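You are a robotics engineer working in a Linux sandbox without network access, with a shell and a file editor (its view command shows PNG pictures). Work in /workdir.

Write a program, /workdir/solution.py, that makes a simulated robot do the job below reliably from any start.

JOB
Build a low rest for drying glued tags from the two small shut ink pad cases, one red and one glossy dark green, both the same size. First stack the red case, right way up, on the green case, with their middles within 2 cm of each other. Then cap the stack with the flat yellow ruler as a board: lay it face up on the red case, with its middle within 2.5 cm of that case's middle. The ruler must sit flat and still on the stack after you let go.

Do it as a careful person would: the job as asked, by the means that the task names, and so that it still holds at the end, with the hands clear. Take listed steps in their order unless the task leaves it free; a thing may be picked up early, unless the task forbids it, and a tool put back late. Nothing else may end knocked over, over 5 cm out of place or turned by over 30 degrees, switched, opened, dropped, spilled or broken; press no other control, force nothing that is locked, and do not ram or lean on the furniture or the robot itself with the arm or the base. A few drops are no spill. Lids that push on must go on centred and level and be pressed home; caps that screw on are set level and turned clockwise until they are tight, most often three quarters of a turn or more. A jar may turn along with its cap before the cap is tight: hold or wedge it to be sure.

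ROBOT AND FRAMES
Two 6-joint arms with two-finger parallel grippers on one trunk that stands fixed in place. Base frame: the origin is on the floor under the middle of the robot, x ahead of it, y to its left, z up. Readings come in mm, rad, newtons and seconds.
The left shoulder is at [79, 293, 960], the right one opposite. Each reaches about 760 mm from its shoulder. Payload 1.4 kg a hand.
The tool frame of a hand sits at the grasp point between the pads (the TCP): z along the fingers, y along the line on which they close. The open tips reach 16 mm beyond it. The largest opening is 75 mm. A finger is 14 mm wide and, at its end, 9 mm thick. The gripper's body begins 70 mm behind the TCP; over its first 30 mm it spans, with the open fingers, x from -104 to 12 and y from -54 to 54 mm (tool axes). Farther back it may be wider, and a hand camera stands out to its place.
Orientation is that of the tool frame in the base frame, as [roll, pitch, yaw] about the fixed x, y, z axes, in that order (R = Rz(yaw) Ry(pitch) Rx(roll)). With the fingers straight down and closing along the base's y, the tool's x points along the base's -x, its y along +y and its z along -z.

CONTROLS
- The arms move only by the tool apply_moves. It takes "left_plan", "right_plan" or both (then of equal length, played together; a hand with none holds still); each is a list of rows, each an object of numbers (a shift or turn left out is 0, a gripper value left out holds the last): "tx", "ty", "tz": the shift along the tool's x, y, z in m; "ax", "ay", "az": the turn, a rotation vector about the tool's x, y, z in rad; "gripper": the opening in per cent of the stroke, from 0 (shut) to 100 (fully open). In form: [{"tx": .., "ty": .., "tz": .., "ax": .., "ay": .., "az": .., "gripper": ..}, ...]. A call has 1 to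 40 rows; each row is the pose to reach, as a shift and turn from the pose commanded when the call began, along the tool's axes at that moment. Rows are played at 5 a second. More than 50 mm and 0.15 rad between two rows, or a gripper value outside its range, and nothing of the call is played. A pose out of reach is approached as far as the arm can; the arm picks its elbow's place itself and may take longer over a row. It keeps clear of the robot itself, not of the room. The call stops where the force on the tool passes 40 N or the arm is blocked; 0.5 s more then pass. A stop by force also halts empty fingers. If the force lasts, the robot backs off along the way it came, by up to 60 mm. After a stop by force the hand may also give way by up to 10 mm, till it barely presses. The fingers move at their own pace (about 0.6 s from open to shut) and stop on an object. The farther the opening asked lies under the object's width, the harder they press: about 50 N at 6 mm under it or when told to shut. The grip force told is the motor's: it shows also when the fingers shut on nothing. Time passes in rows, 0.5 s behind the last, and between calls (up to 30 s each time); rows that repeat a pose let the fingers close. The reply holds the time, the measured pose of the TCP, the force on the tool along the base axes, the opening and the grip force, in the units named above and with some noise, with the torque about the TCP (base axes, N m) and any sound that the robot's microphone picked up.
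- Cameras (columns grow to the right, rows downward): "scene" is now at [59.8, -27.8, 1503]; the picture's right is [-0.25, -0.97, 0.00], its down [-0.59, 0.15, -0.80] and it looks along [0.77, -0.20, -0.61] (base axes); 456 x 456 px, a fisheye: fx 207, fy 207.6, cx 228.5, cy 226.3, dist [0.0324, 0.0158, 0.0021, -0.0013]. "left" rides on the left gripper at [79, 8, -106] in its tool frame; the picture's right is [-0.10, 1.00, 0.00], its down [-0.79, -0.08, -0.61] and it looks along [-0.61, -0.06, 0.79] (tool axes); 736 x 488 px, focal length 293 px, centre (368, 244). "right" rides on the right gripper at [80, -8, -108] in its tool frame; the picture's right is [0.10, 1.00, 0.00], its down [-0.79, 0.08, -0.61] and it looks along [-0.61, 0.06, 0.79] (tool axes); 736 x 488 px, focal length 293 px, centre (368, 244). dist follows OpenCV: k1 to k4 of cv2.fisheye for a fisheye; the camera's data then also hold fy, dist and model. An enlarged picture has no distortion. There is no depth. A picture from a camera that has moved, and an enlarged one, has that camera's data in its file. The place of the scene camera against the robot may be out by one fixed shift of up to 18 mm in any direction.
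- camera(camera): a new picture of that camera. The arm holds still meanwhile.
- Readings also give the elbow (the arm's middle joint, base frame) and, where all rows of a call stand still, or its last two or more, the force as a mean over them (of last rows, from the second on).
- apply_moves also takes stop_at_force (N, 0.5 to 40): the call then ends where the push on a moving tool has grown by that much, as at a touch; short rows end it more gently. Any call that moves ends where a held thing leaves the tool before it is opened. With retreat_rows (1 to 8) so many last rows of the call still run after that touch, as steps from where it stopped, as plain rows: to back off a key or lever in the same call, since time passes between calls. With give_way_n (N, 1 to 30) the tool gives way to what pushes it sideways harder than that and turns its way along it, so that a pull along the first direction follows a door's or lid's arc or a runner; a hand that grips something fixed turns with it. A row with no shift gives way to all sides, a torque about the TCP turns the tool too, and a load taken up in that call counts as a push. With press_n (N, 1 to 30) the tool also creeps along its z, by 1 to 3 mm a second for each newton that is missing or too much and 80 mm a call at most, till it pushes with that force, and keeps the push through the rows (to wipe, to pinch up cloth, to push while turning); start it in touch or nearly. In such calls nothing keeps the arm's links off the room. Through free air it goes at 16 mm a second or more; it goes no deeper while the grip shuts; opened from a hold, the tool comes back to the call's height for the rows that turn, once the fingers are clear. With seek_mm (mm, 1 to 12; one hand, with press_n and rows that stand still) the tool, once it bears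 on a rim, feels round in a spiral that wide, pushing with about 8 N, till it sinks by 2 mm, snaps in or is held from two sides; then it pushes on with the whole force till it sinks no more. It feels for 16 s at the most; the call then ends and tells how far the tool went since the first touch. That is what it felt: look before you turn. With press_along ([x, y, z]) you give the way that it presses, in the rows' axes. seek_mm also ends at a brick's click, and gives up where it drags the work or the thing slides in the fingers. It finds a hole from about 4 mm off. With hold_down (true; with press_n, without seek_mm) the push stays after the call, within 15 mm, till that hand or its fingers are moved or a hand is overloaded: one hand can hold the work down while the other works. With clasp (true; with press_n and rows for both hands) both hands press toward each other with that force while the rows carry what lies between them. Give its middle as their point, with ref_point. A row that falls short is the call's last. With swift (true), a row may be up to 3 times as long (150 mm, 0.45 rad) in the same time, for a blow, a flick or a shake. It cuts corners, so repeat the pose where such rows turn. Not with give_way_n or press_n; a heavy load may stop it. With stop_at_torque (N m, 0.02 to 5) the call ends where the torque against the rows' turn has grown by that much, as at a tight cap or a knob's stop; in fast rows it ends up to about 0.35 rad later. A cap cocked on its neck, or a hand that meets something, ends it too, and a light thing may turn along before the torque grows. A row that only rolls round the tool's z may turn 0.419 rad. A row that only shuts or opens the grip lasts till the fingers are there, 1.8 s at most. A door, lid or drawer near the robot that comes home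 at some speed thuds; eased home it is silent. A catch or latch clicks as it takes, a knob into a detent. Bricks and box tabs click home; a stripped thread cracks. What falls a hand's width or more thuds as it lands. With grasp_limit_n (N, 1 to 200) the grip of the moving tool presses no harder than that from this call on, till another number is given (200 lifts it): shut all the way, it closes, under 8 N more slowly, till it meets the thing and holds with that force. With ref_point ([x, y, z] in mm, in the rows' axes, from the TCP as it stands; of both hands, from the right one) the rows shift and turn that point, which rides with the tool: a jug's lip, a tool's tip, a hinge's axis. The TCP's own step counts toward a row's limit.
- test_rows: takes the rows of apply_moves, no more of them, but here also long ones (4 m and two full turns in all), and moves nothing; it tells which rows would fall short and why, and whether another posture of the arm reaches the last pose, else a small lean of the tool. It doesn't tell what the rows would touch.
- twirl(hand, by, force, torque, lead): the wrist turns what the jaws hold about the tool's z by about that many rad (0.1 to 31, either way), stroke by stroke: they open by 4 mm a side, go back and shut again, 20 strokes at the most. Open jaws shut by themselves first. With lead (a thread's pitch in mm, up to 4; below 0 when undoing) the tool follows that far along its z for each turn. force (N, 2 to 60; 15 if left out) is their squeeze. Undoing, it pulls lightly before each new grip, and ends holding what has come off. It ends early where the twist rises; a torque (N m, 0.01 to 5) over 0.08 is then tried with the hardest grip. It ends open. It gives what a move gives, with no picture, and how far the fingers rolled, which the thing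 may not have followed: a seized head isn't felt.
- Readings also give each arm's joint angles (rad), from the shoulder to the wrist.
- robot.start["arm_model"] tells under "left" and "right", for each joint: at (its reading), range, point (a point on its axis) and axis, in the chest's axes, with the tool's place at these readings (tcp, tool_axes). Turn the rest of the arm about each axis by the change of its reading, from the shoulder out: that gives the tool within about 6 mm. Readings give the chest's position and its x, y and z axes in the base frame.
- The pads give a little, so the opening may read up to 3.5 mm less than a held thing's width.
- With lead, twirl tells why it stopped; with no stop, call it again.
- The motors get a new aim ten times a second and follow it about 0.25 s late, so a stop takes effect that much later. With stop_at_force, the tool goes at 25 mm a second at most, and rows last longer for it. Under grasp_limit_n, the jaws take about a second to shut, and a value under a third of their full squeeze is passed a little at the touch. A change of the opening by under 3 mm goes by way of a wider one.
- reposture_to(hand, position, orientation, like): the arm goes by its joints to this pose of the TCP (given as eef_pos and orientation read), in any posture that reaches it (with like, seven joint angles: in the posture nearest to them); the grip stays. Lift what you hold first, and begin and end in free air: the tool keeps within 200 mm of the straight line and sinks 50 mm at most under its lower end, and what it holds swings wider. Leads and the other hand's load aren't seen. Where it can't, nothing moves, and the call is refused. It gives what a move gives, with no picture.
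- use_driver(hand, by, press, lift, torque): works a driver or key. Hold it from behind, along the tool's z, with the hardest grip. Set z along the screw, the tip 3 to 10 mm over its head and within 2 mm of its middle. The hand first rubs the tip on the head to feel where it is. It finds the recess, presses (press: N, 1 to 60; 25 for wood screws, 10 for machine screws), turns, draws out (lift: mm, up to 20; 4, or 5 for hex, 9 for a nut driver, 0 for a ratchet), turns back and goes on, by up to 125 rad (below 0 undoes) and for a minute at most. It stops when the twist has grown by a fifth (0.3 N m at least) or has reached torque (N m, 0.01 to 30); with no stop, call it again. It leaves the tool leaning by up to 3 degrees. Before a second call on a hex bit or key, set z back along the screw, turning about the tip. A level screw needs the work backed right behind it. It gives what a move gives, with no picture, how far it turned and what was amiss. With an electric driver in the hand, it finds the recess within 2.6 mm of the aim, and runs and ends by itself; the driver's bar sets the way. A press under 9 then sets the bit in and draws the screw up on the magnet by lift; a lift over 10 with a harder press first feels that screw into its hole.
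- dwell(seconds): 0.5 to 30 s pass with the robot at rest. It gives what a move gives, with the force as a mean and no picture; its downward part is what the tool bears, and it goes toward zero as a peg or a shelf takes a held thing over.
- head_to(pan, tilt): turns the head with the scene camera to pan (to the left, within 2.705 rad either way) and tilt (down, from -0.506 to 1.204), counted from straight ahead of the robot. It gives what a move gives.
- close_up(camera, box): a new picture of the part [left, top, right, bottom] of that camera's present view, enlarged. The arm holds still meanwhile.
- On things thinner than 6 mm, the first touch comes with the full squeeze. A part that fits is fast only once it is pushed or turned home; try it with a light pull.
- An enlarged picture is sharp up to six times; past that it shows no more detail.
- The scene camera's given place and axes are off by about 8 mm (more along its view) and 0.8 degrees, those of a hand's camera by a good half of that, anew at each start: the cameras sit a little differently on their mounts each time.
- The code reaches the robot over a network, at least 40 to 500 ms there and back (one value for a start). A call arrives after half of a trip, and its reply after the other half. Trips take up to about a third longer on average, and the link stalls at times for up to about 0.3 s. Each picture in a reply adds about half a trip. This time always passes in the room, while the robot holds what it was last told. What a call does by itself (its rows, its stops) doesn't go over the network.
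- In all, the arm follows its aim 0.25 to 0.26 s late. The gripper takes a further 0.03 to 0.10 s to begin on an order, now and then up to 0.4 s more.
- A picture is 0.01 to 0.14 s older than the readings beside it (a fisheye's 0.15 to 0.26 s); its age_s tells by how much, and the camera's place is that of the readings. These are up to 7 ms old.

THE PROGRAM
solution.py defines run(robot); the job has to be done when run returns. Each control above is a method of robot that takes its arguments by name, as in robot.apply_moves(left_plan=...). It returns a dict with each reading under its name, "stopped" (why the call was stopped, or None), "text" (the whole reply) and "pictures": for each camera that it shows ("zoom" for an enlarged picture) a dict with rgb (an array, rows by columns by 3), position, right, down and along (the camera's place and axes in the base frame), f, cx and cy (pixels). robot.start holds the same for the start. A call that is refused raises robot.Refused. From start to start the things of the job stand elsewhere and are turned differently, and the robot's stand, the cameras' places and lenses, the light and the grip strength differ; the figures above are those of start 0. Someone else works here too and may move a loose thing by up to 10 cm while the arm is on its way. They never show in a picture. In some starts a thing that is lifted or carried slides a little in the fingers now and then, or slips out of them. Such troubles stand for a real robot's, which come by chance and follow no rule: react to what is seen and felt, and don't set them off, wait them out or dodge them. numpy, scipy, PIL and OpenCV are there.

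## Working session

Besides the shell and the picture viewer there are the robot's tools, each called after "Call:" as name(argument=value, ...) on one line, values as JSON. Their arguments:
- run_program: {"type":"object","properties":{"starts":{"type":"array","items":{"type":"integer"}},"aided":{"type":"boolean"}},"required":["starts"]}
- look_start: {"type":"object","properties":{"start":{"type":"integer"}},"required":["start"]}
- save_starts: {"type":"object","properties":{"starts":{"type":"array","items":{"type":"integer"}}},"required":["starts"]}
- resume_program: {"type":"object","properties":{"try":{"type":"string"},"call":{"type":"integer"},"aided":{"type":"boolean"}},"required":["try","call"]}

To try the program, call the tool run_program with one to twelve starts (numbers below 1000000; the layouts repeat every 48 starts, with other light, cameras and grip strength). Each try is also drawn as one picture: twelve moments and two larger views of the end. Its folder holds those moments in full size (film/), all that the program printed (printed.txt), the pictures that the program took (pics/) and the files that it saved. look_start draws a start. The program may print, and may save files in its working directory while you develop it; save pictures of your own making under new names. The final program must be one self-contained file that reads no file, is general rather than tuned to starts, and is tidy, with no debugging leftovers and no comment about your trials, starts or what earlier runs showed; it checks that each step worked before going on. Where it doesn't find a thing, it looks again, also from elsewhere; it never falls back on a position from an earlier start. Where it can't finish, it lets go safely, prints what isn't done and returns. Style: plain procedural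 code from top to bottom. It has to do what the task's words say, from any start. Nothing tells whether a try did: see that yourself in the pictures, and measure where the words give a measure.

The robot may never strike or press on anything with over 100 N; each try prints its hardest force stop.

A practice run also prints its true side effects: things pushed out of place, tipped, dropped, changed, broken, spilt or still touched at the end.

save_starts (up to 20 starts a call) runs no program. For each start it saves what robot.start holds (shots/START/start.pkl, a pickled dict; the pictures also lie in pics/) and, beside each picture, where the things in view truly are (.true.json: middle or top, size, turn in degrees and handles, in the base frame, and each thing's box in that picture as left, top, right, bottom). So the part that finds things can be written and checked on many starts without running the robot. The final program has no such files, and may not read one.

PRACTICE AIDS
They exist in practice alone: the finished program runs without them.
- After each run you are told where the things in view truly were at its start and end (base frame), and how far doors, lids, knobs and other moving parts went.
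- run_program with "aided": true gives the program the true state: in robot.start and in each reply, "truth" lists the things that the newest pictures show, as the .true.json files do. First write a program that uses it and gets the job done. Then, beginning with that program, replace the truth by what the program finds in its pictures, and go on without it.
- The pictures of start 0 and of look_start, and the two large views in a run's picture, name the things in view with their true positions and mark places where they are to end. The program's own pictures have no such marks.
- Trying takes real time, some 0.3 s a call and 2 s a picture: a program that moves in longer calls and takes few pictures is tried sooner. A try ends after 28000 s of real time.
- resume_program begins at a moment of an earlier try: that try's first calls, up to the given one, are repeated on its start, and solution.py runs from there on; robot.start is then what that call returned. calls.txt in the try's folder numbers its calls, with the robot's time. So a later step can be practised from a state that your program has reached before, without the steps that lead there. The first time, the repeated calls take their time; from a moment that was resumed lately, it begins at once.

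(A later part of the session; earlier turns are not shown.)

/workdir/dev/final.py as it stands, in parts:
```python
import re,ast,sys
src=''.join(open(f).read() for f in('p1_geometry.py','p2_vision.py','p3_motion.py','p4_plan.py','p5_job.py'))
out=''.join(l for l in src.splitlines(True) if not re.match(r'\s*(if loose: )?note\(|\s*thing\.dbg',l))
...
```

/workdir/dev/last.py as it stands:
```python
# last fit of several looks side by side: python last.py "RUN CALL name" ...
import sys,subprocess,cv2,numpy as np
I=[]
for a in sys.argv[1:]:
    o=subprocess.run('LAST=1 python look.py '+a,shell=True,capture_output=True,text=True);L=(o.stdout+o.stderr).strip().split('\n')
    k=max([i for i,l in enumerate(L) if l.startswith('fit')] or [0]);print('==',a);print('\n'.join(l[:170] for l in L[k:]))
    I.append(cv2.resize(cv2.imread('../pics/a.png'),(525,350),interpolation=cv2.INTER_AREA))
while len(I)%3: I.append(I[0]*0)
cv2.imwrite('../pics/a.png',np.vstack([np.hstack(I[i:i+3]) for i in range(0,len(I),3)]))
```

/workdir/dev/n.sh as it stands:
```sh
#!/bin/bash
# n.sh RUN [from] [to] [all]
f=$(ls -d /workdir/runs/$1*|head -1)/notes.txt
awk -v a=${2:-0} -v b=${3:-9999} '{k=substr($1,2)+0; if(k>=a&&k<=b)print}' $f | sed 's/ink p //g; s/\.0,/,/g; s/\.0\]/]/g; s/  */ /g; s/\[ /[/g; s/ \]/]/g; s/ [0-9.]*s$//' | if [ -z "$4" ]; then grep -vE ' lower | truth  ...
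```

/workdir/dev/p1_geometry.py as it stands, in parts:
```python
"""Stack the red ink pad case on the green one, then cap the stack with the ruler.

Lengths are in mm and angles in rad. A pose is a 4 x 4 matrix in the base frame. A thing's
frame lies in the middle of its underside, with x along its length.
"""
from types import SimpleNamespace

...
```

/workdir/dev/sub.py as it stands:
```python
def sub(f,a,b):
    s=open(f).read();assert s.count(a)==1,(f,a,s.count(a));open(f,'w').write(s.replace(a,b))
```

```bash
cd /workdir/dev; ./n.sh 026_start207 86 120 all | grep -v lower | cut -c1-120;  cat fin.py; ./n.sh 026_start192 0 60 | grep -v hold| cut -c1-110;  ./n.sh 026_start217 76 90 all | grep -v face| cut -c1-120; python last.py "026_start192 23 red" "026_start192 29 red" "026_start217 83 green"
```

```text
[86] NOTE far end 4.00 1.0 0.017528458
[95] down False [0.2 0.2 0.4]
[97] truth [674, 47, 788] 29.0 0 | [671, 43, 768] 179.0 0 | ruler [675, 44, 802] 155.0 1
[97] hold True [-0. -0. -0.1] [-0. -0.1 0.] ruler sunk -0.6
[102] rise [0.3 -0.1 -9.7] [0. -0.1 0.]
[104] truth [674, 47, 788] 29.0 0 | [671, 43, 768] 179.0 0 | ruler [675, 44, 802] 156.0 1
[104] face left 0.12885429 0.74
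[104] look left ruler True [664.3 28.9 800.] 156 moved [0. 2.1] 1.5 err [0.6 -0.6 2. -1.3] [-11.4 -12.2 -4.5]
[109] face scene 0.12386994 0.61
[109] look scene ruler True [665.5 28.4 800.] 156 moved [-1.3 0.] -0.1 err [-0.1 0.2 -0.] [-3. 1. -4.2]
[109] SURVEY [] gaps [5.7, 2.6]
# true final state of each start of a run, from the last truth in its log
import pickle,sys,glob,numpy as np,re
for d in [d for a in sys.argv[1:] for d in sorted(glob.glob(f'../runs/{a}*'),key=lambda s:int(s.split('start')[1]))]:
    L=pickle.load(open(d+'/log.pkl','rb'));last={};fz=0
    for l in L:
        r=l[2]
        for s in('left','right'):
            if s+'_contact_force' in r: fz=max(fz,np.linalg.norm(r[s+'_contact_force']))
        if 'truth' in r:
            T=r['truth'];T=T['things'] if isinstance(T,dict) else T
            p=[t for t in T if t['name']=='ink pad']
            if len(p)==2: last['pads']=sorted(p,key=lambda t:t['centre'][2])
            for t in T:
                if t['name']=='ruler': last['ruler']=t
    if not last: print(d[8:],'maxF %.0f'%fz);continue
    g,r=last['pads'];u=last['ruler'];gap=lambda a,b:np.hypot(*(np.array(a['centre'])-b['centre'])[:2])
    ok=gap(g,r)<20 and gap(r,u)<25 and r['centre'][2]==788 and u['centre'][2] in(801,802) and u['tilt']<2 and r['tilt']<2
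    print(d[8:],'OK ' if ok else 'BAD','red %.0f z%.0f t%s'%(gap(g,r),r['centre'][2],r['tilt']),'ruler %.0f z%.0f t%s'%(gap(r,u),u['centre'][2],u['tilt']),'maxF %.0f'%fz,len(L))
[6] face scene 0.17274798 0.75
[6] look scene ruler True [528.7 98.9 760.] 136
[7] look scene red True [483.8 36.3 760.] 140
[8] look scene green True [706.7 -66.6 760.] 44
[8] SURVEY [] gaps [245.7, 76.8]
[8] plan right cost 4.2 tilt 50 back 4 final True goal [706.7 -66.6 780.] -161
[10] look right red True [483. 36.5 760.] 140 moved [0.5 0.3] -0.2
[12] look right red True [484. 37.7 760.] 140 moved [0. -1.6] 0.1
[12] plan right cost inf tilt -20 back -13 final True goal [707.2 -66.6 780.] 44
[17] face scene 0.17329243 0.75
[17] look scene ruler True [530.1 99.1 760.] 136 moved [-0. 1.6] 0.2
[17] SURVEY [] gaps [245.9, 76.8]
[17] plan left cost 5.3 tilt 20 back 0 final False goal [380. 80. 760.] 165
[19] look left red True [483.6 37.5 760.] 140 moved [0.9 0.5] -0.1
[21] look left red True [483.6 36.9 760.] 140 moved [-0.4 0.4] 0.1
[21] plan left cost 5.3 tilt 20 back 0 final False goal [380. 80. 760.] 165
[23] look left red False
[29] look left red False
[31] look left red False
[36] face scene 0.17296569 0.75
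[36] look scene ruler True [530.1 99.3 760.] 136 moved [-0.2 0.] -0.1
[37] look scene red True [410.6 91.9 760.] 142 moved [91.3 4.3] 1.4
[37] SURVEY [] gaps [336.6, 120.1]
[37] plan left cost 5.1 tilt 20 back 0 final False goal [460. -40. 760.] 150
[39] look left red True [410. 91.2 760.] 142 moved [0.1 1.] 0.0
[39] plan left cost 5.1 tilt 20 back 0 final False goal [460. -40. 760.] 150
[41] look left red True [409.9 90.6 760.] 142 moved [-0.3 0.5] -0.0
[50] look left red True [409.7 90.8 760.] 142 moved [0.3 -0.1] 0.2
[50] down False True [-0.4 0.6 -0.4] [0.7 0.2 0.2]
[51] width 55.30
[57] plan left cost 5.0 tilt 20 back -1 final False goal [460. -40. 760.] 150
[77] truth [525, -42, 768] 61.0 0 | [721, -111, 768] -53.0 0 | ruler [512, 118, 761] -21.0 0 | red i [526, -43, 778] 0.8
[77] look right red True [541.9 -38.7 760.] 60 moved [-0.7 0.3] 0.1 err [-0.5 4. 0.1 2.1] [31. 6.4 -2.9]
[82] look scene ruler True [529. 119.7 760.] 159 moved [-0.7 0.7] 0.4 err [-0.4 0.7 -0.5] [-7.3 -2.1 3.5]
[83] look scene green True [736.6 -111.2 760.] 127 moved [6.7 -9.8] -2.8 err [-0.4 0.8 -0.5] [-7. -2.5 2.9]
[83] SURVEY [] gaps [207.6, 160.8]
[83] plan right cost 1.3 tilt 47 back 9 final True goal [736.6 -111.2 780.] 17
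[85] truth [525, -42, 768] 61.0 0 | [721, -111, 768] -53.0 0 | ruler [512, 118, 761] -21.0 0 | red i [526, -43, 778] 0.8
[85] look right red True [542. -39.1 760.] 60 moved [1.6 0.2] -0.0 err [-0.5 3.8 0.1 2.] [30.4 5.3 -2.]
[85] plan right cost 1.3 tilt 50 back 4 final True goal [737. -109.5 780.] 21
[87] truth [525, -42, 768] 61.0 0 | [721, -111, 768] -53.0 0 | ruler [512, 118, 761] -21.0 0 | red i [526, -43, 778] 0.8
[87] look right red True [542.5 -39.2 760.] 60 moved [0.1 -0.5] -0.1 err [-0.5 3.8 -0. 1.9] [30.6 5.2 -2.2]
[89] lower [-2. 0.6 -22.1] lag 11.22 [-0.2 0.5 0.5] [-0.9, -1, 2.2]
[90] lower [-0.7 0.7 -18.2] lag 10.32 [-0.2 0.3 0.1] [-0.6, -0.4, 2.3]
== 026_start192 23 red
fit [ 0.3  0.5  0.4 -8.5] [ 1.6 -1.8 -5.3]
   red [496.7  54.7 760. ] 136.4 1 7 like -0.08 merit 0.00 0 col:no dar:no top:no top:no top[ 0.8 -1. ] dar:no dar:no
locate False
== 026_start192 29 red
fit [ 0.3  0.4  0.5 -8.4] [ 3.1 -1.9 -5.2]
   red [479.8  39.4 760. ] 140.3 2 7 like -0.10 merit 0.00 0 col:no dar:no top:no top:no top:no dar[-3.5 -0.6] dar[-2.6  0. ]
locate False
== 026_start217 83 green
fit [-0.4  0.8 -0.5] [-7.  -2.5  2.9]
   green [ 736.6 -111.2  760. ] 126.9 8 8 like 0.90 merit 0.96 [0.7599999904632568, 0.9200000166893005] col[0.4 0.1] dar[-1.5 -0.5] col[-0.8 -0.6] dar[0.2 0.6] top[-0.2 -
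   red [541.4 -40.5 760. ] 60.5 7 7 like 0.81 merit 0.96 [0.8100000023841858, 0.9200000166893005] top[-0.4  0.5] col[0.7 0.9] dar[-0.5 -0.4] col[0.2 0.5] top[ 0.2 -0.3] d
locate True
```

View /workdir/pics/a.png

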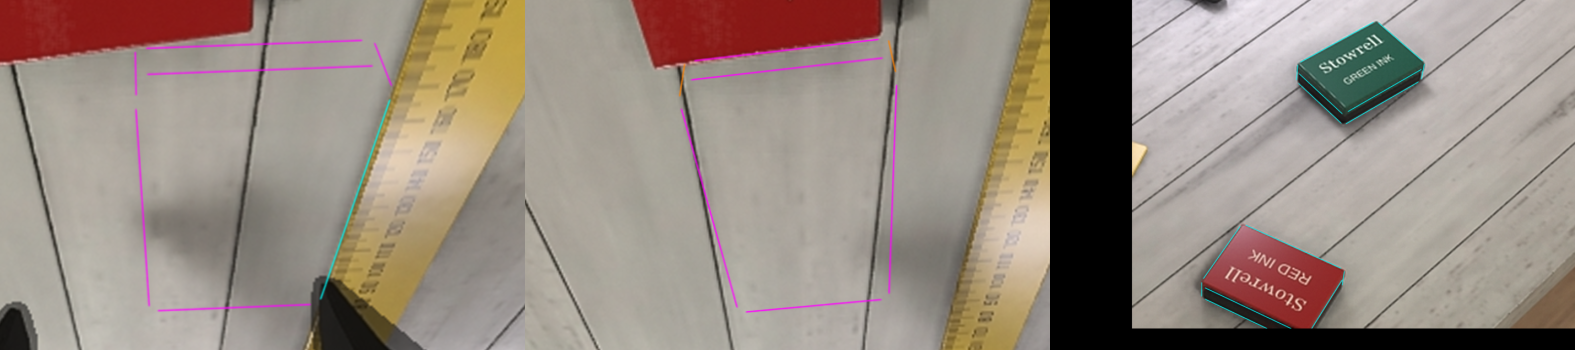

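```bash
cd /workdir/dev; python fin.py 018 019 020 021 023 024 025 026 | awk '$9!="t0" || $8!="z801"'; python - <<'E'
import pickle,glob
L=pickle.load(open('../runs/026_start207/log.pkl','rb'))
for i in (85,97,104,len(L)-1):
    T=L[i][2].get('truth');T=T['things'] if isinstance(T,dict) else T
    print(i,[t for t in T if t['name']=='ruler'])
import cv2
cv2.imwrite('../pics/a.png',cv2.resize(cv2.hconcat([cv2.resize(L[104][2]['pictures']['left']['rgb'],(905,600)),cv2.resize(L[109][2]['pictures']['zoom']['rgb'],(600,600))]),None,fx=1,fy=1)[...,::-1])
E
ls ../runs/026_start207 ../runs/026_start207/film
```

```text
018_start4 OK  red 4 z788 t0 ruler 1 z801 t0 maxF 15 141
018_start7 OK  red 2 z788 t0 ruler 2 z801 t0 maxF 16 186
018_start9 OK  red 3 z788 t0 ruler 6 z801 t0 maxF 16 120
018_start10 BAD red 10 z788 t0 ruler 266 z1 t0 maxF 11 143
018_start11 OK  red 4 z788 t0 ruler 3 z801 t0 maxF 10 121
018_start12 OK  red 4 z788 t0 ruler 3 z801 t0 maxF 11 140
018_start13 OK  red 4 z788 t0 ruler 3 z801 t0 maxF 15 124
018_start14 OK  red 3 z788 t0 ruler 4 z801 t0 maxF 14 118
019_start10 OK  red 10 z788 t0 ruler 4 z801 t0 maxF 14 112
019_start16 BAD red 214 z768 t0 ruler 450 z761 t0 maxF 7 9
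019_start17 OK  red 3 z788 t0 ruler 3 z801 t0 maxF 14 225
019_start18 OK  red 7 z788 t0 ruler 1 z801 t0 maxF 9 118
019_start19 OK  red 3 z788 t0 ruler 16 z801 t0 maxF 18 173
019_start20 OK  red 4 z788 t0 ruler 8 z801 t0 maxF 16 213
019_start22 OK  red 5 z788 t0 ruler 4 z801 t0 maxF 12 113
019_start23 OK  red 3 z788 t0 ruler 4 z801 t0 maxF 14 122
020_start16 OK  red 3 z788 t0 ruler 4 z801 t0 maxF 16 107
020_start24 OK  red 5 z788 t0 ruler 4 z801 t0 maxF 14 141
020_start25 OK  red 4 z788 t0 ruler 4 z801 t0 maxF 12 166
020_start26 OK  red 4 z788 t0 ruler 0 z801 t0 maxF 11 115
020_start27 OK  red 6 z788 t0 ruler 3 z801 t0 maxF 14 100
020_start28 OK  red 5 z788 t0 ruler 4 z801 t0 maxF 10 91
020_start29 OK  red 2 z788 t0 ruler 1 z801 t0 maxF 14 188
020_start31 OK  red 4 z788 t0 ruler 1 z801 t0 maxF 12 147
021_start48 OK  red 17 z788 t0 ruler 1 z801 t0 maxF 13 191
021_start51 OK  red 6 z788 t0 ruler 4 z801 t0 maxF 17 349
021_start53 OK  red 14 z788 t0 ruler 1 z801 t0 maxF 10 162
021_start56 OK  red 0 z788 t0 ruler 5 z801 t0 maxF 17 462
021_start63 OK  red 2 z788 t0 ruler 2 z801 t0 maxF 17 424
023_start97 OK  red 6 z788 t0 ruler 4 z801 t0 maxF 10 174
023_start101 OK  red 4 z788 t0 ruler 1 z801 t0 maxF 13 117
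023_start105 OK  red 2 z788 t0 ruler 1 z801 t0 maxF 17 111
023_start113 OK  red 5 z788 t0 ruler 4 z801 t0 maxF 11 175
023_start114 OK  red 5 z788 t0 ruler 3 z801 t0 maxF 15 198
023_start116 OK  red 4 z788 t0 ruler 7 z801 t0 maxF 12 113
023_start119 OK  red 3 z788 t0 ruler 1 z801 t0 maxF 14 113
023_start125 OK  red 3 z788 t0 ruler 2 z801 t0 maxF 12 160
024_start97 OK  red 2 z788 t0 ruler 1 z801 t0 maxF 13 141
024_start113 OK  red 4 z788 t0 ruler 1 z801 t0 maxF 12 141
024_start114 OK  red 2 z788 t0 ruler 4 z801 t0 maxF 15 285
024_start116 OK  red 4 z788 t0 ruler 5 z801 t0 maxF 16 110
024_start146 OK  red 5 z788 t0 ruler 0 z801 t0 maxF 11 124
024_start147 OK  red 1 z788 t0 ruler 3 z801 t0 maxF 15 340
024_start154 OK  red 6 z788 t0 ruler 1 z801 t0 maxF 11 180
024_start160 OK  red 1 z788 t0 ruler 3 z801 t0 maxF 14 110
025_start148 OK  red 2 z788 t0 ruler 4 z801 t0 maxF 15 111
025_start151 OK  red 4 z788 t0 ruler 4 z801 t0 maxF 11 112
025_start155 OK  red 3 z788 t0 ruler 4 z801 t0 maxF 9 191
025_start156 OK  red 2 z788 t0 ruler 19 z801 t0 maxF 13 116
025_start157 OK  red 4 z788 t0 ruler 4 z801 t0 maxF 9 160
025_start158 OK  red 3 z788 t0 ruler 3 z801 t0 maxF 16 114
025_start163 OK  red 5 z788 t0 ruler 8 z801 t0 maxF 16 161
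025_start166 OK  red 4 z788 t0 ruler 1 z801 t0 maxF 12 112
025_start174 OK  red 4 z788 t0 ruler 5 z801 t0 maxF 14 172
025_start195 OK  red 5 z788 t0 ruler 9 z801 t0 maxF 15 114
026_start192 OK  red 3 z788 t0 ruler 1 z801 t0 maxF 10 185
026_start198 OK  red 2 z788 t0 ruler 1 z801 t0 maxF 13 114
026_start200 OK  red 1 z788 t0 ruler 4 z801 t0 maxF 17 164
026_start207 OK  red 5 z788 t0 ruler 3 z802 t1 maxF 13 110
026_start213 OK  red 5 z788 t0 ruler 1 z801 t0 maxF 14 220
026_start216 OK  red 5 z788 t0 ruler 2 z801 t0 maxF 13 125
026_start217 OK  red 1 z788 t0 ruler 4 z801 t0 maxF 10 282
026_start218 OK  red 4 z788 t0 ruler 3 z801 t0 maxF 9 142
026_start219 OK  red 3 z788 t0 ruler 1 z801 t0 maxF 13 126
026_start220 OK  red 4 z788 t0 ruler 6 z801 t0 maxF 9 109
026_start221 OK  red 6 z788 t0 ruler 1 z801 t0 maxF 14 171
026_start223 OK  red 3 z788 t0 ruler 1 z801 t0 maxF 14 112
85 [{'name': 'ruler', 'centre': [674.0, 43.0, 829.0], 'size': [312.0, 34.0, 3.0], 'yaw': 156.0, 'tilt': 1, 'foot_top_z': [826.0, 832.0]}]
97 [{'name': 'ruler', 'centre': [675.0, 44.0, 802.0], 'size': [312.0, 34.0, 3.0], 'yaw': 155.0, 'tilt': 1, 'foot_top_z': [799.0, 805.0]}]
104 [{'name': 'ruler', 'centre': [675.0, 44.0, 802.0], 'size': [312.0, 34.0, 3.0], 'yaw': 156.0, 'tilt': 1, 'foot_top_z': [798.0, 806.0]}]
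109 [{'name': 'ruler', 'centre': [675.0, 44.0, 802.0], 'size': [312.0, 34.0, 3.0], 'yaw': 156.0, 'tilt': 1, 'foot_top_z': [798.0, 806.0]}]
../runs/026_start207:
calls.txt
film
film.png
log.pkl
notes.txt
pics
printed.txt
snap.pkl
solution.py

../runs/026_start207/film:
00_0s.png
01_5s.png
02_19s.png
03_37s.png
04_48s.png
05_59s.png
06_65s.png
07_79s.png
08_90s.png
09_108s.png
10_121s.png
11_128s.png
```

View /workdir/pics/a.png

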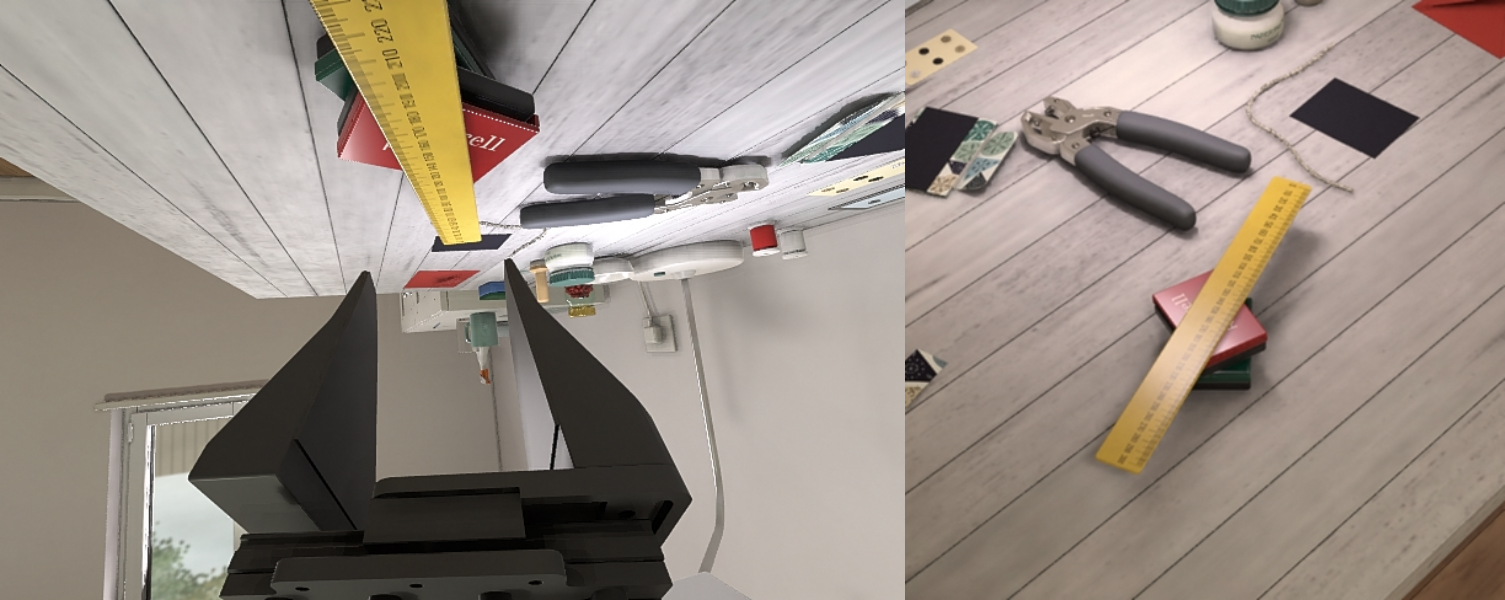

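```bash
cd /workdir/dev; python - <<'E'
import pickle,glob
out=[]
for d in sorted(glob.glob('../runs/02[456]*')):
    L=pickle.load(open(d+'/log.pkl','rb'));u=r=None
    for l in L:
        T=l[2].get('truth')
        if T is None: continue
        T=T['things'] if isinstance(T,dict) else T
        for t in T:
            if t['name']=='ruler':u=t
            if t['name']=='ink pad' and t['centre'][2]>780:r=t
    out.append((round((u['yaw']-r['yaw']+90)%180-90),u['foot_top_z'][1]-u['foot_top_z'][0] if 'foot_top_z' in u else None))
print(sorted(out))
E
```

```text
[(-90, 3.0), (-79, 3.0), (-70, 3.0), (-65, 3.0), (-60, 3.0), (-53, 8.0), (-49, 3.0), (-49, 3.0), (-49, 3.0), (-38, 3.0), (-10, 3.0), (-10, 3.0), (-5, 3.0), (-5, 3.0), (0, 3.0), (0, 3.0), (0, 3.0), (1, 3.0), (1, 3.0), (5, 3.0), (5, 3.0), (6, 3.0), (6, 3.0), (8, 3.0), (10, 3.0), (11, 3.0), (11, 3.0), (40, 3.0), (46, 3.0), (70, 3.0)]
```

```bash
cd /workdir/dev; python - <<'E'
from sub import sub
sub('p1_geometry.py','''the ruler.

Lengths are''','''the ruler.

The program works in rounds. The head camera finds the three things, the next carry is chosen from
how they lie, and a hand makes it under its own camera. It ends when a survey shows the rest standing.

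Lengths are''')
E
python final.py; cd ..; python -c "import solution; print(solution.run)"; rm -rf __pycache__; grep -nE 'open\(|pickle|import |print\(|sleep|dwell' solution.py; grep -n '#' solution.py | cut -c1-150 | grep -v -- '-----'; tail -62 solution.py
```

```text
attrs never read set()
1471 lines; 0 over 120
<function run at 0x7f9e90ecb920>
9:from types import SimpleNamespace
11:import cv2
12:import numpy as np
13:from scipy.optimize import linprog
14:from scipy.spatial.transform import Rotation
846:            print(f"A move was refused: {refusal}")
1467:        print("The red case lies on the green one, and the ruler on top.")
1469:        print(f"The cases are stacked, but the ruler is not in place on them: {trouble}.")
1471:        print(f"The cases are not stacked and the ruler is not in place: {trouble}.")
19:# The workplace.
23:BELOW = {"green": (), "red": ("green",), "ruler": ("green", "red")}  # what a thing can lie on
24:LID_RIM = 11.0  # height at which a case's dark base ends and its coloured lid begins
26:# The robot.
31:PLATE = np.array([[x, y, 855] for x in (-150, 172) for y in (-400, 400)], float)  # what the arms stand on
33:# Finger geometry in tool axes, with y counted outward from the pad.
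34:FINGER_EDGES = np.array([  # two ends of a visible edge, and the way into the finger
44:# Balls (x, y, z, radius) that fill a finger, and the gripper's body with its camera.
50:# How things are taken.
52:GRIP_RANGE = {"red": 22.0, "ruler": 60.0}  # how far from its middle a thing is still well held
53:TIP_CLEARANCE = {"red": 3.0, "ruler": 0.0}  # height of the fingertips over the thing's underside
58:# Expected errors: of the head camera's axes and place; of an arm's joint offsets and place, and their drift.
441:        if distance < half or out[2] < np.cos(18 * DEG):  # the far end can't be made out at a grazing angle
462:            elif slope < 1.0:  # the lid has no rim on its hinge side, which may be either long side
1234:    if there and name == "ruler":  # its ends are out of the hand's sight
1245:    T = turn_about(T[:3, 3], np.cross(T[:3, 1], [0, np.sign(T[1, 1]), 0])) @ T  # the pads square and centre it
1317:    if plan.final and name == "ruler":  # only the head sees how far along it is held
1413:        state.seen.add("green")  # it is hidden under the red case
1441:        if plan.cost == np.inf:  # an arm's reach is known well only once it has looked for itself
                        find_anywhere(view, name)
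        park(side)
    if unseen() == ["green"] and "green" in state.things and lies_on("red", "green", 30):
        state.seen.add("green")  # it is hidden under the red case


def lies_on(name, support, within):
    T, base = state.things[name], state.things[support]
    return is_level(T) and abs(T[2, 3] - base[2, 3] - SIZE[support][2]) < 3 and gap_between(T, base) < within


def next_step():
    """The thing to move next and its support, or None when the job is done."""
    if not lies_on("red", "green", 16):
        return ("ruler", None) if state.things["ruler"][2, 3] > TABLE + 1 else ("red", "green")
    if not state.face_up:
        return "ruler", None
    return None if lies_on("ruler", "red", 18) else ("ruler", "red")


def build():
    """Look and carry in turn until the rest stands; gives what is amiss, or None."""
    for turn in range(ROUNDS + 1):
        survey()
        if unseen():
            return "could not find " + " and ".join(TITLE[name] for name in unseen())
        step = next_step()
        if step is None:
            return None
        name, support = step
        plan = choose(name, support, SHOULDER)
        if plan.cost == np.inf:  # an arm's reach is known well only once it has looked for itself
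            for side in SHOULDER:
                sight(side, name)
                park(side)
            plan = choose(name, support, SHOULDER)
        if plan.cost == np.inf or turn == ROUNDS:
            return f"could not lay {TITLE[name]} on {TITLE.get(support, 'the table')}"
        turning = name == "ruler" and not state.face_up
        if turning:
            sight(OTHER[plan.side], name)
            park(OTHER[plan.side])
        if take(plan.side, name, support) and turning:
            turn_over()
        if holding():
            put(support)


def run(robot):
    begin(robot)
    try:
        trouble = build()
    except robot.Refused as refusal:
        trouble = f"a call was refused ({refusal})"
        if holding():
            put(None)
    if trouble is None:
        print("The red case lies on the green one, and the ruler on top.")
    elif {"red", "green"} <= set(state.things) and lies_on("red", "green", 16):
        print(f"The cases are stacked, but the ruler is not in place on them: {trouble}.")
    else:
        print(f"The cases are not stacked and the ruler is not in place: {trouble}.")
```

Call:
run_program(starts=[32,33,34,35,36,37,38,39])

```text
start 32: the program ran to its end; ended at 243 s after 162 calls; force stops 0; side effects: none; picture: runs/027_start32/film.png
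truly, at the start (base frame, mm): ink pad middle [471.0, 42.0, 768.0], turned -5.0 degrees; ink pad middle [723.0, -121.0, 768.0], turned 36.0 degrees; ruler middle [453.0, 170.0, 761.0], turned -45.0 degrees; red ink pad lid middle [471.0, 40.0, 778.0], turned to -0.0 degrees (shut 0.0, open 150.0); black card strip middle [493.0, 317.0, 760.0]; card scrap middle [375.0, 396.0, 760.0], turned -31.0 degrees; patterned paper strip middle [566.0, 280.0, 761.0]; green ink pad lid middle [725.0, -123.0, 778.0], turned to -0.0 degrees (shut 0.0, open 150.0); gift tag middle [265.0, 506.0, 760.0], turned 53.0 degrees
truly, at the end (base frame, mm): ink pad middle [724.0, -122.0, 788.0], turned 14.0 degrees; ink pad middle [723.0, -121.0, 768.0], turned 37.0 degrees; ruler middle [728.0, -123.0, 801.0], turned -161.0 degrees; gift tag middle [265.0, 506.0, 760.0], turned 53.0 degrees; card scrap middle [375.0, 396.0, 760.0], turned -31.0 degrees; gift tag middle [205.0, 559.0, 760.0], turned 40.0 degrees; journal card middle [350.0, 576.0, 760.0], turned -49.0 degrees; corner rounder lever middle [481.0, 545.0, 809.0], turned to -0.0 degrees (shut 0.0, open 16.0); journal card middle [286.0, 647.0, 760.0], turned -40.0 degrees; corner rounder middle [470.0, 534.0, 783.0], turned -45.0 degrees; rubber stamp middle [431.0, 665.0, 773.0], turned -41.0 degrees; journal card middle [212.0, 707.0, 760.0], turned -52.0 degrees; rubber stamp middle [378.0, 718.0, 773.0], turned -50.0 degrees; patterned paper strip middle [566.0, 280.0, 761.0]; finished flipbook cover middle [633.0, 429.0, 772.0], turned to -0.0 degrees (shut 0.0, open 160.0); finished flipbook middle [642.0, 423.0, 768.0], turned -45.0 degrees
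truly, parts that move: red ink pad lid turns from 0 (shut) to 150 (open) degrees: -0 at the start, -0 to -0 on the way, -0 at the end; green ink pad lid turns from 0 (shut) to 150 (open) degrees: -0 at the start, -0 to -0 on the way, -0 at the end; corner rounder lever turns from 0 (shut) to 16 (open) degrees: -0 at the start, -0 to -0 on the way, -0 at the end; finished flipbook cover turns from 0 (shut) to 160 (open) degrees: -0 at the start, -0 to -0 on the way, -0 at the end; finished flipbook flap turns from -8 (shut) to 150 (open) degrees: -0 at the start, -0 to -0 on the way, -0 at the end; punch pliers handle turns from 0 (shut) to 19 (open) degrees: -0 at the start, -0 to -0 on the way, -0 at the end; closure flap turns from 0 (shut) to 178 (open) degrees: 163 at the start, 163 to 163 on the way, 163 at the end; corner rounder punch slides from 0 (shut) to 7 (open) mm: -0 at the start, -0 to -0 on the way, -0 at the end
The red case lies on the green one, and the ruler on top.

start 33: the program ran to its end; ended at 146 s after 121 calls; force stops 0; side effects: none; picture: runs/027_start33/film.png
truly, at the start (base frame, mm): ink pad middle [492.0, -161.0, 768.0], turned 96.0 degrees; ink pad middle [604.0, -89.0, 768.0], turned 127.0 degrees; ruler middle [414.0, 163.0, 761.0], turned 136.0 degrees; card scrap middle [375.0, 325.0, 760.0], turned -31.0 degrees; black card strip middle [493.0, 246.0, 760.0]; patterned paper strip middle [566.0, 210.0, 761.0]; gift tag middle [265.0, 435.0, 760.0], turned 53.0 degrees; corner rounder lever middle [481.0, 474.0, 809.0], turned to -0.0 degrees (shut 0.0, open 16.0); gift tag middle [205.0, 488.0, 760.0], turned 40.0 degrees; red ink pad lid middle [494.0, -161.0, 778.0], turned to -0.0 degrees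 (shut 0.0, open 150.0); corner rounder middle [470.0, 463.0, 783.0], turned -45.0 degrees; journal card middle [350.0, 506.0, 760.0], turned -49.0 degrees; green ink pad lid middle [605.0, -88.0, 778.0], turned to -0.0 degrees (shut 0.0, open 150.0)
truly, at the end (base frame, mm): ink pad middle [609.0, -90.0, 788.0], turned 49.0 degrees; ink pad middle [604.0, -89.0, 768.0], turned 128.0 degrees; ruler middle [609.0, -90.0, 801.0], turned 138.0 degrees; gift tag middle [265.0, 435.0, 760.0], turned 53.0 degrees; journal card middle [350.0, 506.0, 760.0], turned -49.0 degrees; gift tag middle [205.0, 488.0, 760.0], turned 40.0 degrees; journal card middle [286.0, 576.0, 760.0], turned -40.0 degrees; corner rounder lever middle [481.0, 474.0, 809.0], turned to -0.0 degrees (shut 0.0, open 16.0); card scrap middle [375.0, 325.0, 760.0], turned -31.0 degrees; corner rounder middle [470.0, 463.0, 783.0], turned -45.0 degrees; rubber stamp middle [431.0, 594.0, 773.0], turned -41.0 degrees; rubber stamp middle [378.0, 647.0, 773.0], turned -50.0 degrees; journal card middle [212.0, 636.0, 760.0], turned -52.0 degrees; pencil middle [329.0, 774.0, 764.0], turned 47.0 degrees; finished flipbook cover middle [633.0, 358.0, 772.0], turned to -0.0 degrees (shut 0.0, open 160.0); finished flipbook middle [642.0, 352.0, 768.0], turned -45.0 degrees
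truly, parts that move: corner rounder lever turns from 0 (shut) to 16 (open) degrees: -0 at the start, -0 to -0 on the way, -0 at the end; red ink pad lid turns from 0 (shut) to 150 (open) degrees: -0 at the start, -0 to -0 on the way, -0 at the end; green ink pad lid turns from 0 (shut) to 150 (open) degrees: -0 at the start, -0 to -0 on the way, -0 at the end; embosser lever turns from 0 (shut) to 28 (open) degrees: -0 at the start, -0 to -0 on the way, -0 at the end; finished flipbook cover turns from 0 (shut) to 160 (open) degrees: -0 at the start, -0 to -0 on the way, -0 at the end; corner rounder punch slides from 0 (shut) to 7 (open) mm: -0 at the start, -0 to -0 on the way, -0 at the end; punch pliers handle turns from 0 (shut) to 19 (open) degrees: -0 at the start, -0 to -0 on the way, -0 at the end; finished flipbook flap turns from -8 (shut) to 150 (open) degrees: -0 at the start, -0 to -0 on the way, -0 at the end
The red case lies on the green one, and the ruler on top.

start 34: the program ran to its end; ended at 239 s after 163 calls; force stops 0; side effects: none; picture: runs/027_start34/film.png
truly, at the start (base frame, mm): ink pad middle [511.0, 18.0, 768.0], turned -118.0 degrees; ink pad middle [759.0, -136.0, 768.0], turned 87.0 degrees; ruler middle [535.0, 163.0, 761.0], turned -65.0 degrees; red ink pad lid middle [509.0, 19.0, 778.0], turned to -0.0 degrees (shut 0.0, open 150.0); card scrap middle [445.0, 396.0, 760.0], turned -31.0 degrees; black card strip middle [564.0, 317.0, 760.0]; patterned paper strip middle [637.0, 280.0, 761.0]; gift tag middle [336.0, 506.0, 760.0], turned 53.0 degrees; green ink pad lid middle [761.0, -137.0, 778.0], turned to -0.0 degrees (shut 0.0, open 150.0); white chenille tie middle [663.0, 418.0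, 763.0]; corner rounder lever middle [552.0, 545.0, 809.0], turned to -0.0 degrees (shut 0.0, open 16.0)
truly, at the end (base frame, mm): ink pad middle [757.0, -139.0, 788.0], turned -169.0 degrees; ink pad middle [759.0, -136.0, 768.0], turned 87.0 degrees; ruler middle [763.0, -140.0, 801.0], turned -163.0 degrees; gift tag middle [336.0, 506.0, 760.0], turned 53.0 degrees; gift tag middle [276.0, 559.0, 760.0], turned 40.0 degrees; card scrap middle [445.0, 396.0, 760.0], turned -31.0 degrees; journal card middle [421.0, 576.0, 760.0], turned -49.0 degrees; gift tag middle [226.0, 622.0, 760.0], turned 57.0 degrees; journal card middle [357.0, 647.0, 760.0], turned -40.0 degrees; corner rounder lever middle [552.0, 545.0, 809.0], turned to -0.0 degrees (shut 0.0, open 16.0); journal card middle [283.0, 707.0, 760.0], turned -52.0 degrees; corner rounder middle [541.0, 534.0, 783.0], turned -45.0 degrees; rubber stamp middle [502.0, 665.0, 773.0], turned -41.0 degrees; rubber stamp middle [449.0, 718.0, 773.0], turned -50.0 degrees
truly, parts that move: red ink pad lid turns from 0 (shut) to 150 (open) degrees: -0 at the start, -0 to -0 on the way, -0 at the end; green ink pad lid turns from 0 (shut) to 150 (open) degrees: -0 at the start, -0 to -0 on the way, -0 at the end; corner rounder lever turns from 0 (shut) to 16 (open) degrees: -0 at the start, -0 to -0 on the way, -0 at the end; corner rounder punch slides from 0 (shut) to 7 (open) mm: -0 at the start, -0 to -0 on the way, -0 at the end; punch pliers handle turns from 0 (shut) to 19 (open) degrees: -0 at the start, -0 to -0 on the way, -0 at the end; finished flipbook cover turns from 0 (shut) to 160 (open) degrees: -0 at the start, -0 to -0 on the way, -0 at the end; finished flipbook flap turns from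 -8 (shut) to 150 (open) degrees: -0 at the start, -0 to -0 on the way, -0 at the end; closure flap turns from 0 (shut) to 178 (open) degrees: 163 at the start, 163 to 163 on the way, 163 at the end
The red case lies on the green one, and the ruler on top.

start 35: the program ran to its end; ended at 189 s after 142 calls; force stops 0; side effects: none; picture: runs/027_start35/film.png
truly, at the start (base frame, mm): ink pad middle [489.0, -139.0, 768.0], turned -80.0 degrees; ink pad middle [630.0, -74.0, 768.0], turned 7.0 degrees; ruler middle [422.0, 77.0, 761.0], turned 99.0 degrees; card scrap middle [410.0, 290.0, 760.0], turned -31.0 degrees; gift tag middle [301.0, 400.0, 760.0], turned 53.0 degrees; patterned paper strip middle [601.0, 174.0, 761.0]; red ink pad lid middle [487.0, -140.0, 778.0], turned to -0.0 degrees (shut 0.0, open 150.0); gift tag middle [240.0, 453.0, 760.0], turned 40.0 degrees; corner rounder lever middle [517.0, 439.0, 809.0], turned to -0.0 degrees (shut 0.0, open 16.0); green ink pad lid middle [630.0, -76.0, 778.0], turned to -0.0 degrees (shut 0.0, open 150.0); journal card middle [385.0, 470.0, 760.0], turned -49.0 degrees; corner rounder middle [506.0, 428.0, 783.0], turned -45.0 degrees
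truly, at the end (base frame, mm): ink pad middle [633.0, -73.0, 788.0], turned -153.0 degrees; ink pad middle [630.0, -74.0, 768.0], turned 7.0 degrees; ruler middle [638.0, -72.0, 801.0], turned 28.0 degrees; gift tag middle [240.0, 453.0, 760.0], turned 40.0 degrees; gift tag middle [301.0, 400.0, 760.0], turned 53.0 degrees; journal card middle [322.0, 541.0, 760.0], turned -40.0 degrees; journal card middle [385.0, 470.0, 760.0], turned -49.0 degrees; gift tag middle [191.0, 516.0, 760.0], turned 57.0 degrees; journal card middle [247.0, 601.0, 760.0], turned -52.0 degrees; corner rounder lever middle [517.0, 439.0, 809.0], turned to -0.0 degrees (shut 0.0, open 16.0); rubber stamp middle [414.0, 612.0, 773.0], turned -50.0 degrees; rubber stamp middle [467.0, 559.0, 773.0], turned -41.0 degrees; card scrap middle [410.0, 290.0, 760.0], turned -31.0 degrees; corner rounder middle [506.0, 428.0, 783.0], turned -45.0 degrees; pencil middle [364.0, 739.0, 764.0], turned 47.0 degrees; pencil middle [332.0, 757.0, 764.0], turned 43.0 degrees
truly, parts that move: red ink pad lid turns from 0 (shut) to 150 (open) degrees: -0 at the start, -0 to -0 on the way, -0 at the end; corner rounder lever turns from 0 (shut) to 16 (open) degrees: -0 at the start, -0 to -0 on the way, -0 at the end; green ink pad lid turns from 0 (shut) to 150 (open) degrees: -0 at the start, -0 to -0 on the way, -0 at the end; embosser lever turns from 0 (shut) to 28 (open) degrees: -0 at the start, -0 to -0 on the way, -0 at the end; punch pliers handle turns from 0 (shut) to 19 (open) degrees: -0 at the start, -0 to -0 on the way, -0 at the end
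The red case lies on the green one, and the ruler on top.

start 36: the program ran to its end; ended at 31 s after 14 calls; force stops 0; side effects: none; picture: runs/027_start36/film.png
truly, at the start (base frame, mm): ink pad middle [634.0, -11.0, 768.0], turned -86.0 degrees; ink pad middle [726.0, -68.0, 768.0], turned 73.0 degrees; ruler middle [413.0, 142.0, 761.0], turned 89.0 degrees; card scrap middle [410.0, 361.0, 760.0], turned -31.0 degrees; black card strip middle [529.0, 282.0, 760.0]; patterned paper strip middle [601.0, 245.0, 761.0]; gift tag middle [300.0, 470.0, 760.0], turned 53.0 degrees; red ink pad lid middle [632.0, -11.0, 778.0], turned to -0.0 degrees (shut 0.0, open 150.0); white chenille tie middle [628.0, 383.0, 763.0]; corner rounder lever middle [516.0, 510.0, 809.0], turned to -0.0 degrees (shut 0.0, open 16.0); corner rounder middle [505.0, 499.0, 783.0], turned -45.0 degrees; white chenille tie middle [654.0, 393.0, 777.0]; journal card middle [385.0, 541.0, 760.0], turned -49.0 degrees; finished flipbook cover middle [668.0, 394.0, 772.0], turned to -0.0 degrees (shut 0.0, open 160.0); finished flipbook middle [677.0, 388.0, 768.0], turned -45.0 degrees; finished flipbook flap middle [694.0, 382.0, 770.0], turned to -0.0 degrees (shut -8.0, open 150.0)
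truly, at the end (base frame, mm): ink pad middle [634.0, -11.0, 768.0], turned -86.0 degrees; ink pad middle [726.0, -68.0, 768.0], turned 73.0 degrees; ruler middle [413.0, 142.0, 761.0], turned 89.0 degrees; gift tag middle [300.0, 470.0, 760.0], turned 53.0 degrees; gift tag middle [240.0, 523.0, 760.0], turned 40.0 degrees; journal card middle [385.0, 541.0, 760.0], turned -49.0 degrees; card scrap middle [410.0, 361.0, 760.0], turned -31.0 degrees; gift tag middle [191.0, 587.0, 760.0], turned 57.0 degrees; journal card middle [321.0, 612.0, 760.0], turned -40.0 degrees; corner rounder lever middle [516.0, 510.0, 809.0], turned to -0.0 degrees (shut 0.0, open 16.0); journal card middle [247.0, 672.0, 760.0], turned -52.0 degrees; corner rounder middle [505.0, 499.0, 783.0], turned -45.0 degrees; rubber stamp middle [466.0, 630.0, 773.0], turned -41.0 degrees; rubber stamp middle [413.0, 683.0, 773.0], turned -50.0 degrees; pencil middle [364.0, 810.0, 764.0], turned 47.0 degrees
truly, parts that move: red ink pad lid turns from 0 (shut) to 150 (open) degrees: -0 at the start, -0 to -0 on the way, -0 at the end; corner rounder lever turns from 0 (shut) to 16 (open) degrees: -0 at the start, -0 to -0 on the way, -0 at the end; finished flipbook cover turns from 0 (shut) to 160 (open) degrees: -0 at the start, -0 to -0 on the way, -0 at the end; finished flipbook flap turns from -8 (shut) to 150 (open) degrees: -0 at the start, -0 to -0 on the way, -0 at the end; green ink pad lid turns from 0 (shut) to 150 (open) degrees: -0 at the start, -0 to -0 on the way, -0 at the end; punch pliers handle turns from 0 (shut) to 19 (open) degrees: -0 at the start, -0 to -0 on the way, -0 at the end; closure flap turns from 0 (shut) to 178 (open) degrees: 163 at the start, 163 to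 163 on the way, 163 at the end
The cases are not stacked and the ruler is not in place: could not lay the red case on the green case.

start 37: the program ran to its end; ended at 134 s after 114 calls; force stops 0; side effects: none; picture: runs/027_start37/film.png
truly, at the start (base frame, mm): ink pad middle [566.0, -84.0, 768.0], turned 37.0 degrees; ink pad middle [653.0, -165.0, 768.0], turned -57.0 degrees; ruler middle [496.0, 127.0, 761.0], turned 119.0 degrees; red ink pad lid middle [568.0, -86.0, 778.0], turned to -0.0 degrees (shut 0.0, open 150.0); black card strip middle [529.0, 282.0, 760.0]; card scrap middle [410.0, 361.0, 760.0], turned -31.0 degrees; patterned paper strip middle [601.0, 245.0, 761.0]; green ink pad lid middle [651.0, -166.0, 778.0], turned to -0.0 degrees (shut 0.0, open 150.0)
truly, at the end (base frame, mm): ink pad middle [657.0, -164.0, 788.0], turned 28.0 degrees; ink pad middle [653.0, -165.0, 768.0], turned -57.0 degrees; ruler middle [659.0, -168.0, 801.0], turned 138.0 degrees; gift tag middle [301.0, 470.0, 760.0], turned 53.0 degrees; gift tag middle [240.0, 523.0, 760.0], turned 40.0 degrees; journal card middle [385.0, 541.0, 760.0], turned -49.0 degrees; journal card middle [322.0, 612.0, 760.0], turned -40.0 degrees; gift tag middle [191.0, 587.0, 760.0], turned 57.0 degrees; card scrap middle [410.0, 361.0, 760.0], turned -31.0 degrees; corner rounder lever middle [517.0, 510.0, 809.0], turned to -0.0 degrees (shut 0.0, open 16.0); journal card middle [247.0, 672.0, 760.0], turned -52.0 degrees; corner rounder middle [506.0, 499.0, 783.0], turned -45.0 degrees; rubber stamp middle [467.0, 629.0, 773.0], turned -41.0 degrees; rubber stamp middle [414.0, 682.0, 773.0], turned -50.0 degrees; pencil middle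 [364.0, 810.0, 764.0], turned 47.0 degrees; finished flipbook cover middle [668.0, 394.0, 772.0], turned to -0.0 degrees (shut 0.0, open 160.0)
truly, parts that move: red ink pad lid turns from 0 (shut) to 150 (open) degrees: -0 at the start, -0 to -0 on the way, -0 at the end; green ink pad lid turns from 0 (shut) to 150 (open) degrees: -0 at the start, -0 to -0 on the way, -0 at the end; corner rounder lever turns from 0 (shut) to 16 (open) degrees: -0 at the start, -0 to -0 on the way, -0 at the end; punch pliers handle turns from 0 (shut) to 19 (open) degrees: -0 at the start, -0 to -0 on the way, -0 at the end; corner rounder punch slides from 0 (shut) to 7 (open) mm: -0 at the start, -0 to -0 on the way, -0 at the end; finished flipbook cover turns from 0 (shut) to 160 (open) degrees: -0 at the start, -0 to -0 on the way, -0 at the end; white flipbook page turns from 0 (shut) to 125 (open) degrees: -0 at the start, -0 to -0 on the way, -0 at the end; finished flipbook flap turns from -8 (shut) to 150 (open) degrees: -0 at the start, -0 to -0 on the way, -0 at the end
The red case lies on the green one, and the ruler on top.

start 38: the program ran to its end; ended at 133 s after 114 calls; force stops 0; side effects: none; picture: runs/027_start38/film.png
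truly, at the start (base frame, mm): ink pad middle [515.0, -47.0, 768.0], turned 25.0 degrees; ink pad middle [665.0, -181.0, 768.0], turned -9.0 degrees; ruler middle [427.0, 122.0, 761.0], turned -156.0 degrees; red ink pad lid middle [516.0, -49.0, 778.0], turned to -0.0 degrees (shut 0.0, open 150.0); card scrap middle [445.0, 325.0, 760.0], turned -31.0 degrees; black card strip middle [564.0, 246.0, 760.0]; green ink pad lid middle [664.0, -183.0, 778.0], turned to -0.0 degrees (shut 0.0, open 150.0); patterned paper strip middle [637.0, 210.0, 761.0]; gift tag middle [336.0, 435.0, 760.0], turned 53.0 degrees
truly, at the end (base frame, mm): ink pad middle [668.0, -184.0, 788.0], turned 21.0 degrees; ink pad middle [665.0, -181.0, 768.0], turned -9.0 degrees; ruler middle [670.0, -185.0, 801.0], turned -159.0 degrees; gift tag middle [276.0, 488.0, 760.0], turned 40.0 degrees; gift tag middle [336.0, 435.0, 760.0], turned 53.0 degrees; gift tag middle [226.0, 552.0, 760.0], turned 57.0 degrees; journal card middle [357.0, 576.0, 760.0], turned -40.0 degrees; journal card middle [421.0, 506.0, 760.0], turned -49.0 degrees; journal card middle [283.0, 636.0, 760.0], turned -52.0 degrees; card scrap middle [445.0, 325.0, 760.0], turned -31.0 degrees; corner rounder lever middle [552.0, 474.0, 809.0], turned to -0.0 degrees (shut 0.0, open 16.0); rubber stamp middle [449.0, 647.0, 773.0], turned -50.0 degrees; rubber stamp middle [502.0, 594.0, 773.0], turned -41.0 degrees; corner rounder punch middle [559.0, 481.0, 791.0], slid to -0.0 (shut 0.0, open 7.0); corner rounder middle [541.0, 463.0, 783.0], turned -45.0 degrees; pencil middle [368.0, 792.0, 764.0], turned 43.0 degrees
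truly, parts that move: red ink pad lid turns from 0 (shut) to 150 (open) degrees: -0 at the start, -0 to -0 on the way, -0 at the end; green ink pad lid turns from 0 (shut) to 150 (open) degrees: -0 at the start, -0 to -0 on the way, -0 at the end; corner rounder lever turns from 0 (shut) to 16 (open) degrees: -0 at the start, -0 to -0 on the way, -0 at the end; corner rounder punch slides from 0 (shut) to 7 (open) mm: -0 at the start, -0 to -0 on the way, -0 at the end; punch pliers handle turns from 0 (shut) to 19 (open) degrees: -0 at the start, -0 to -0 on the way, -0 at the end
The red case lies on the green one, and the ruler on top.

start 39: the program ran to its end; ended at 232 s after 174 calls; force stops 0; side effects: none; picture: runs/027_start39/film.png
truly, at the start (base frame, mm): ink pad middle [544.0, 112.0, 768.0], turned -131.0 degrees; ink pad middle [532.0, -45.0, 768.0], turned -169.0 degrees; ruler middle [411.0, 121.0, 761.0], turned -133.0 degrees; card scrap middle [410.0, 361.0, 760.0], turned -31.0 degrees; black card strip middle [529.0, 282.0, 760.0]; green ink pad lid middle [531.0, -43.0, 778.0], turned to -0.0 degrees (shut 0.0, open 150.0); red ink pad lid middle [542.0, 114.0, 778.0], turned to -0.0 degrees (shut 0.0, open 150.0); gift tag middle [301.0, 470.0, 760.0], turned 53.0 degrees; patterned paper strip middle [601.0, 245.0, 761.0]; gift tag middle [240.0, 523.0, 760.0], turned 40.0 degrees; corner rounder lever middle [517.0, 510.0, 809.0], turned to -0.0 degrees (shut 0.0, open 16.0); journal card middle [385.0, 541.0, 760.0], turned -49.0 degrees; corner rounder middle [506.0, 499.0, 783.0], turned -45.0 degrees; white chenille tie middle [628.0, 383.0, 763.0]; white chenille tie middle [654.0, 393.0, 777.0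]; finished flipbook cover middle [668.0, 394.0, 772.0], turned to -0.0 degrees (shut 0.0, open 160.0)
truly, at the end (base frame, mm): ink pad middle [539.0, -51.0, 788.0], turned 166.0 degrees; ink pad middle [532.0, -45.0, 768.0], turned -169.0 degrees; ruler middle [539.0, -53.0, 801.0], turned -134.0 degrees; gift tag middle [301.0, 470.0, 760.0], turned 53.0 degrees; gift tag middle [240.0, 523.0, 760.0], turned 40.0 degrees; journal card middle [385.0, 541.0, 760.0], turned -49.0 degrees; card scrap middle [410.0, 361.0, 760.0], turned -31.0 degrees; corner rounder lever middle [517.0, 510.0, 809.0], turned to -0.0 degrees (shut 0.0, open 16.0); journal card middle [322.0, 612.0, 760.0], turned -40.0 degrees; gift tag middle [191.0, 587.0, 760.0], turned 57.0 degrees; corner rounder middle [506.0, 499.0, 783.0], turned -45.0 degrees; rubber stamp middle [467.0, 629.0, 773.0], turned -41.0 degrees; journal card middle [247.0, 672.0, 760.0], turned -52.0 degrees; rubber stamp middle [414.0, 682.0, 773.0], turned -50.0 degrees; finished flipbook cover middle [668.0, 394.0, 772.0], turned to -0.0 degrees (shut 0.0, open 160.0); patterned paper strip middle [601.0, 245.0, 761.0]
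truly, parts that move: green ink pad lid turns from 0 (shut) to 150 (open) degrees: -0 at the start, -0 to -0 on the way, -0 at the end; red ink pad lid turns from 0 (shut) to 150 (open) degrees: -0 at the start, -0 to -0 on the way, -0 at the end; corner rounder lever turns from 0 (shut) to 16 (open) degrees: -0 at the start, -0 to -0 on the way, -0 at the end; finished flipbook cover turns from 0 (shut) to 160 (open) degrees: -0 at the start, -0 to -0 on the way, -0 at the end; embosser lever turns from 0 (shut) to 28 (open) degrees: -0 at the start, -0 to -0 on the way, -0 at the end; finished flipbook flap turns from -8 (shut) to 150 (open) degrees: -0 at the start, -0 to -0 on the way, -0 at the end; punch pliers handle turns from 0 (shut) to 19 (open) degrees: -0 at the start, -0 to -0 on the way, -0 at the end; closure flap turns from 0 (shut) to 178 (open) degrees: 163 at the start, 163 to 163 on the way, 163 at the end
The red case lies on the green one, and the ruler on top.
```

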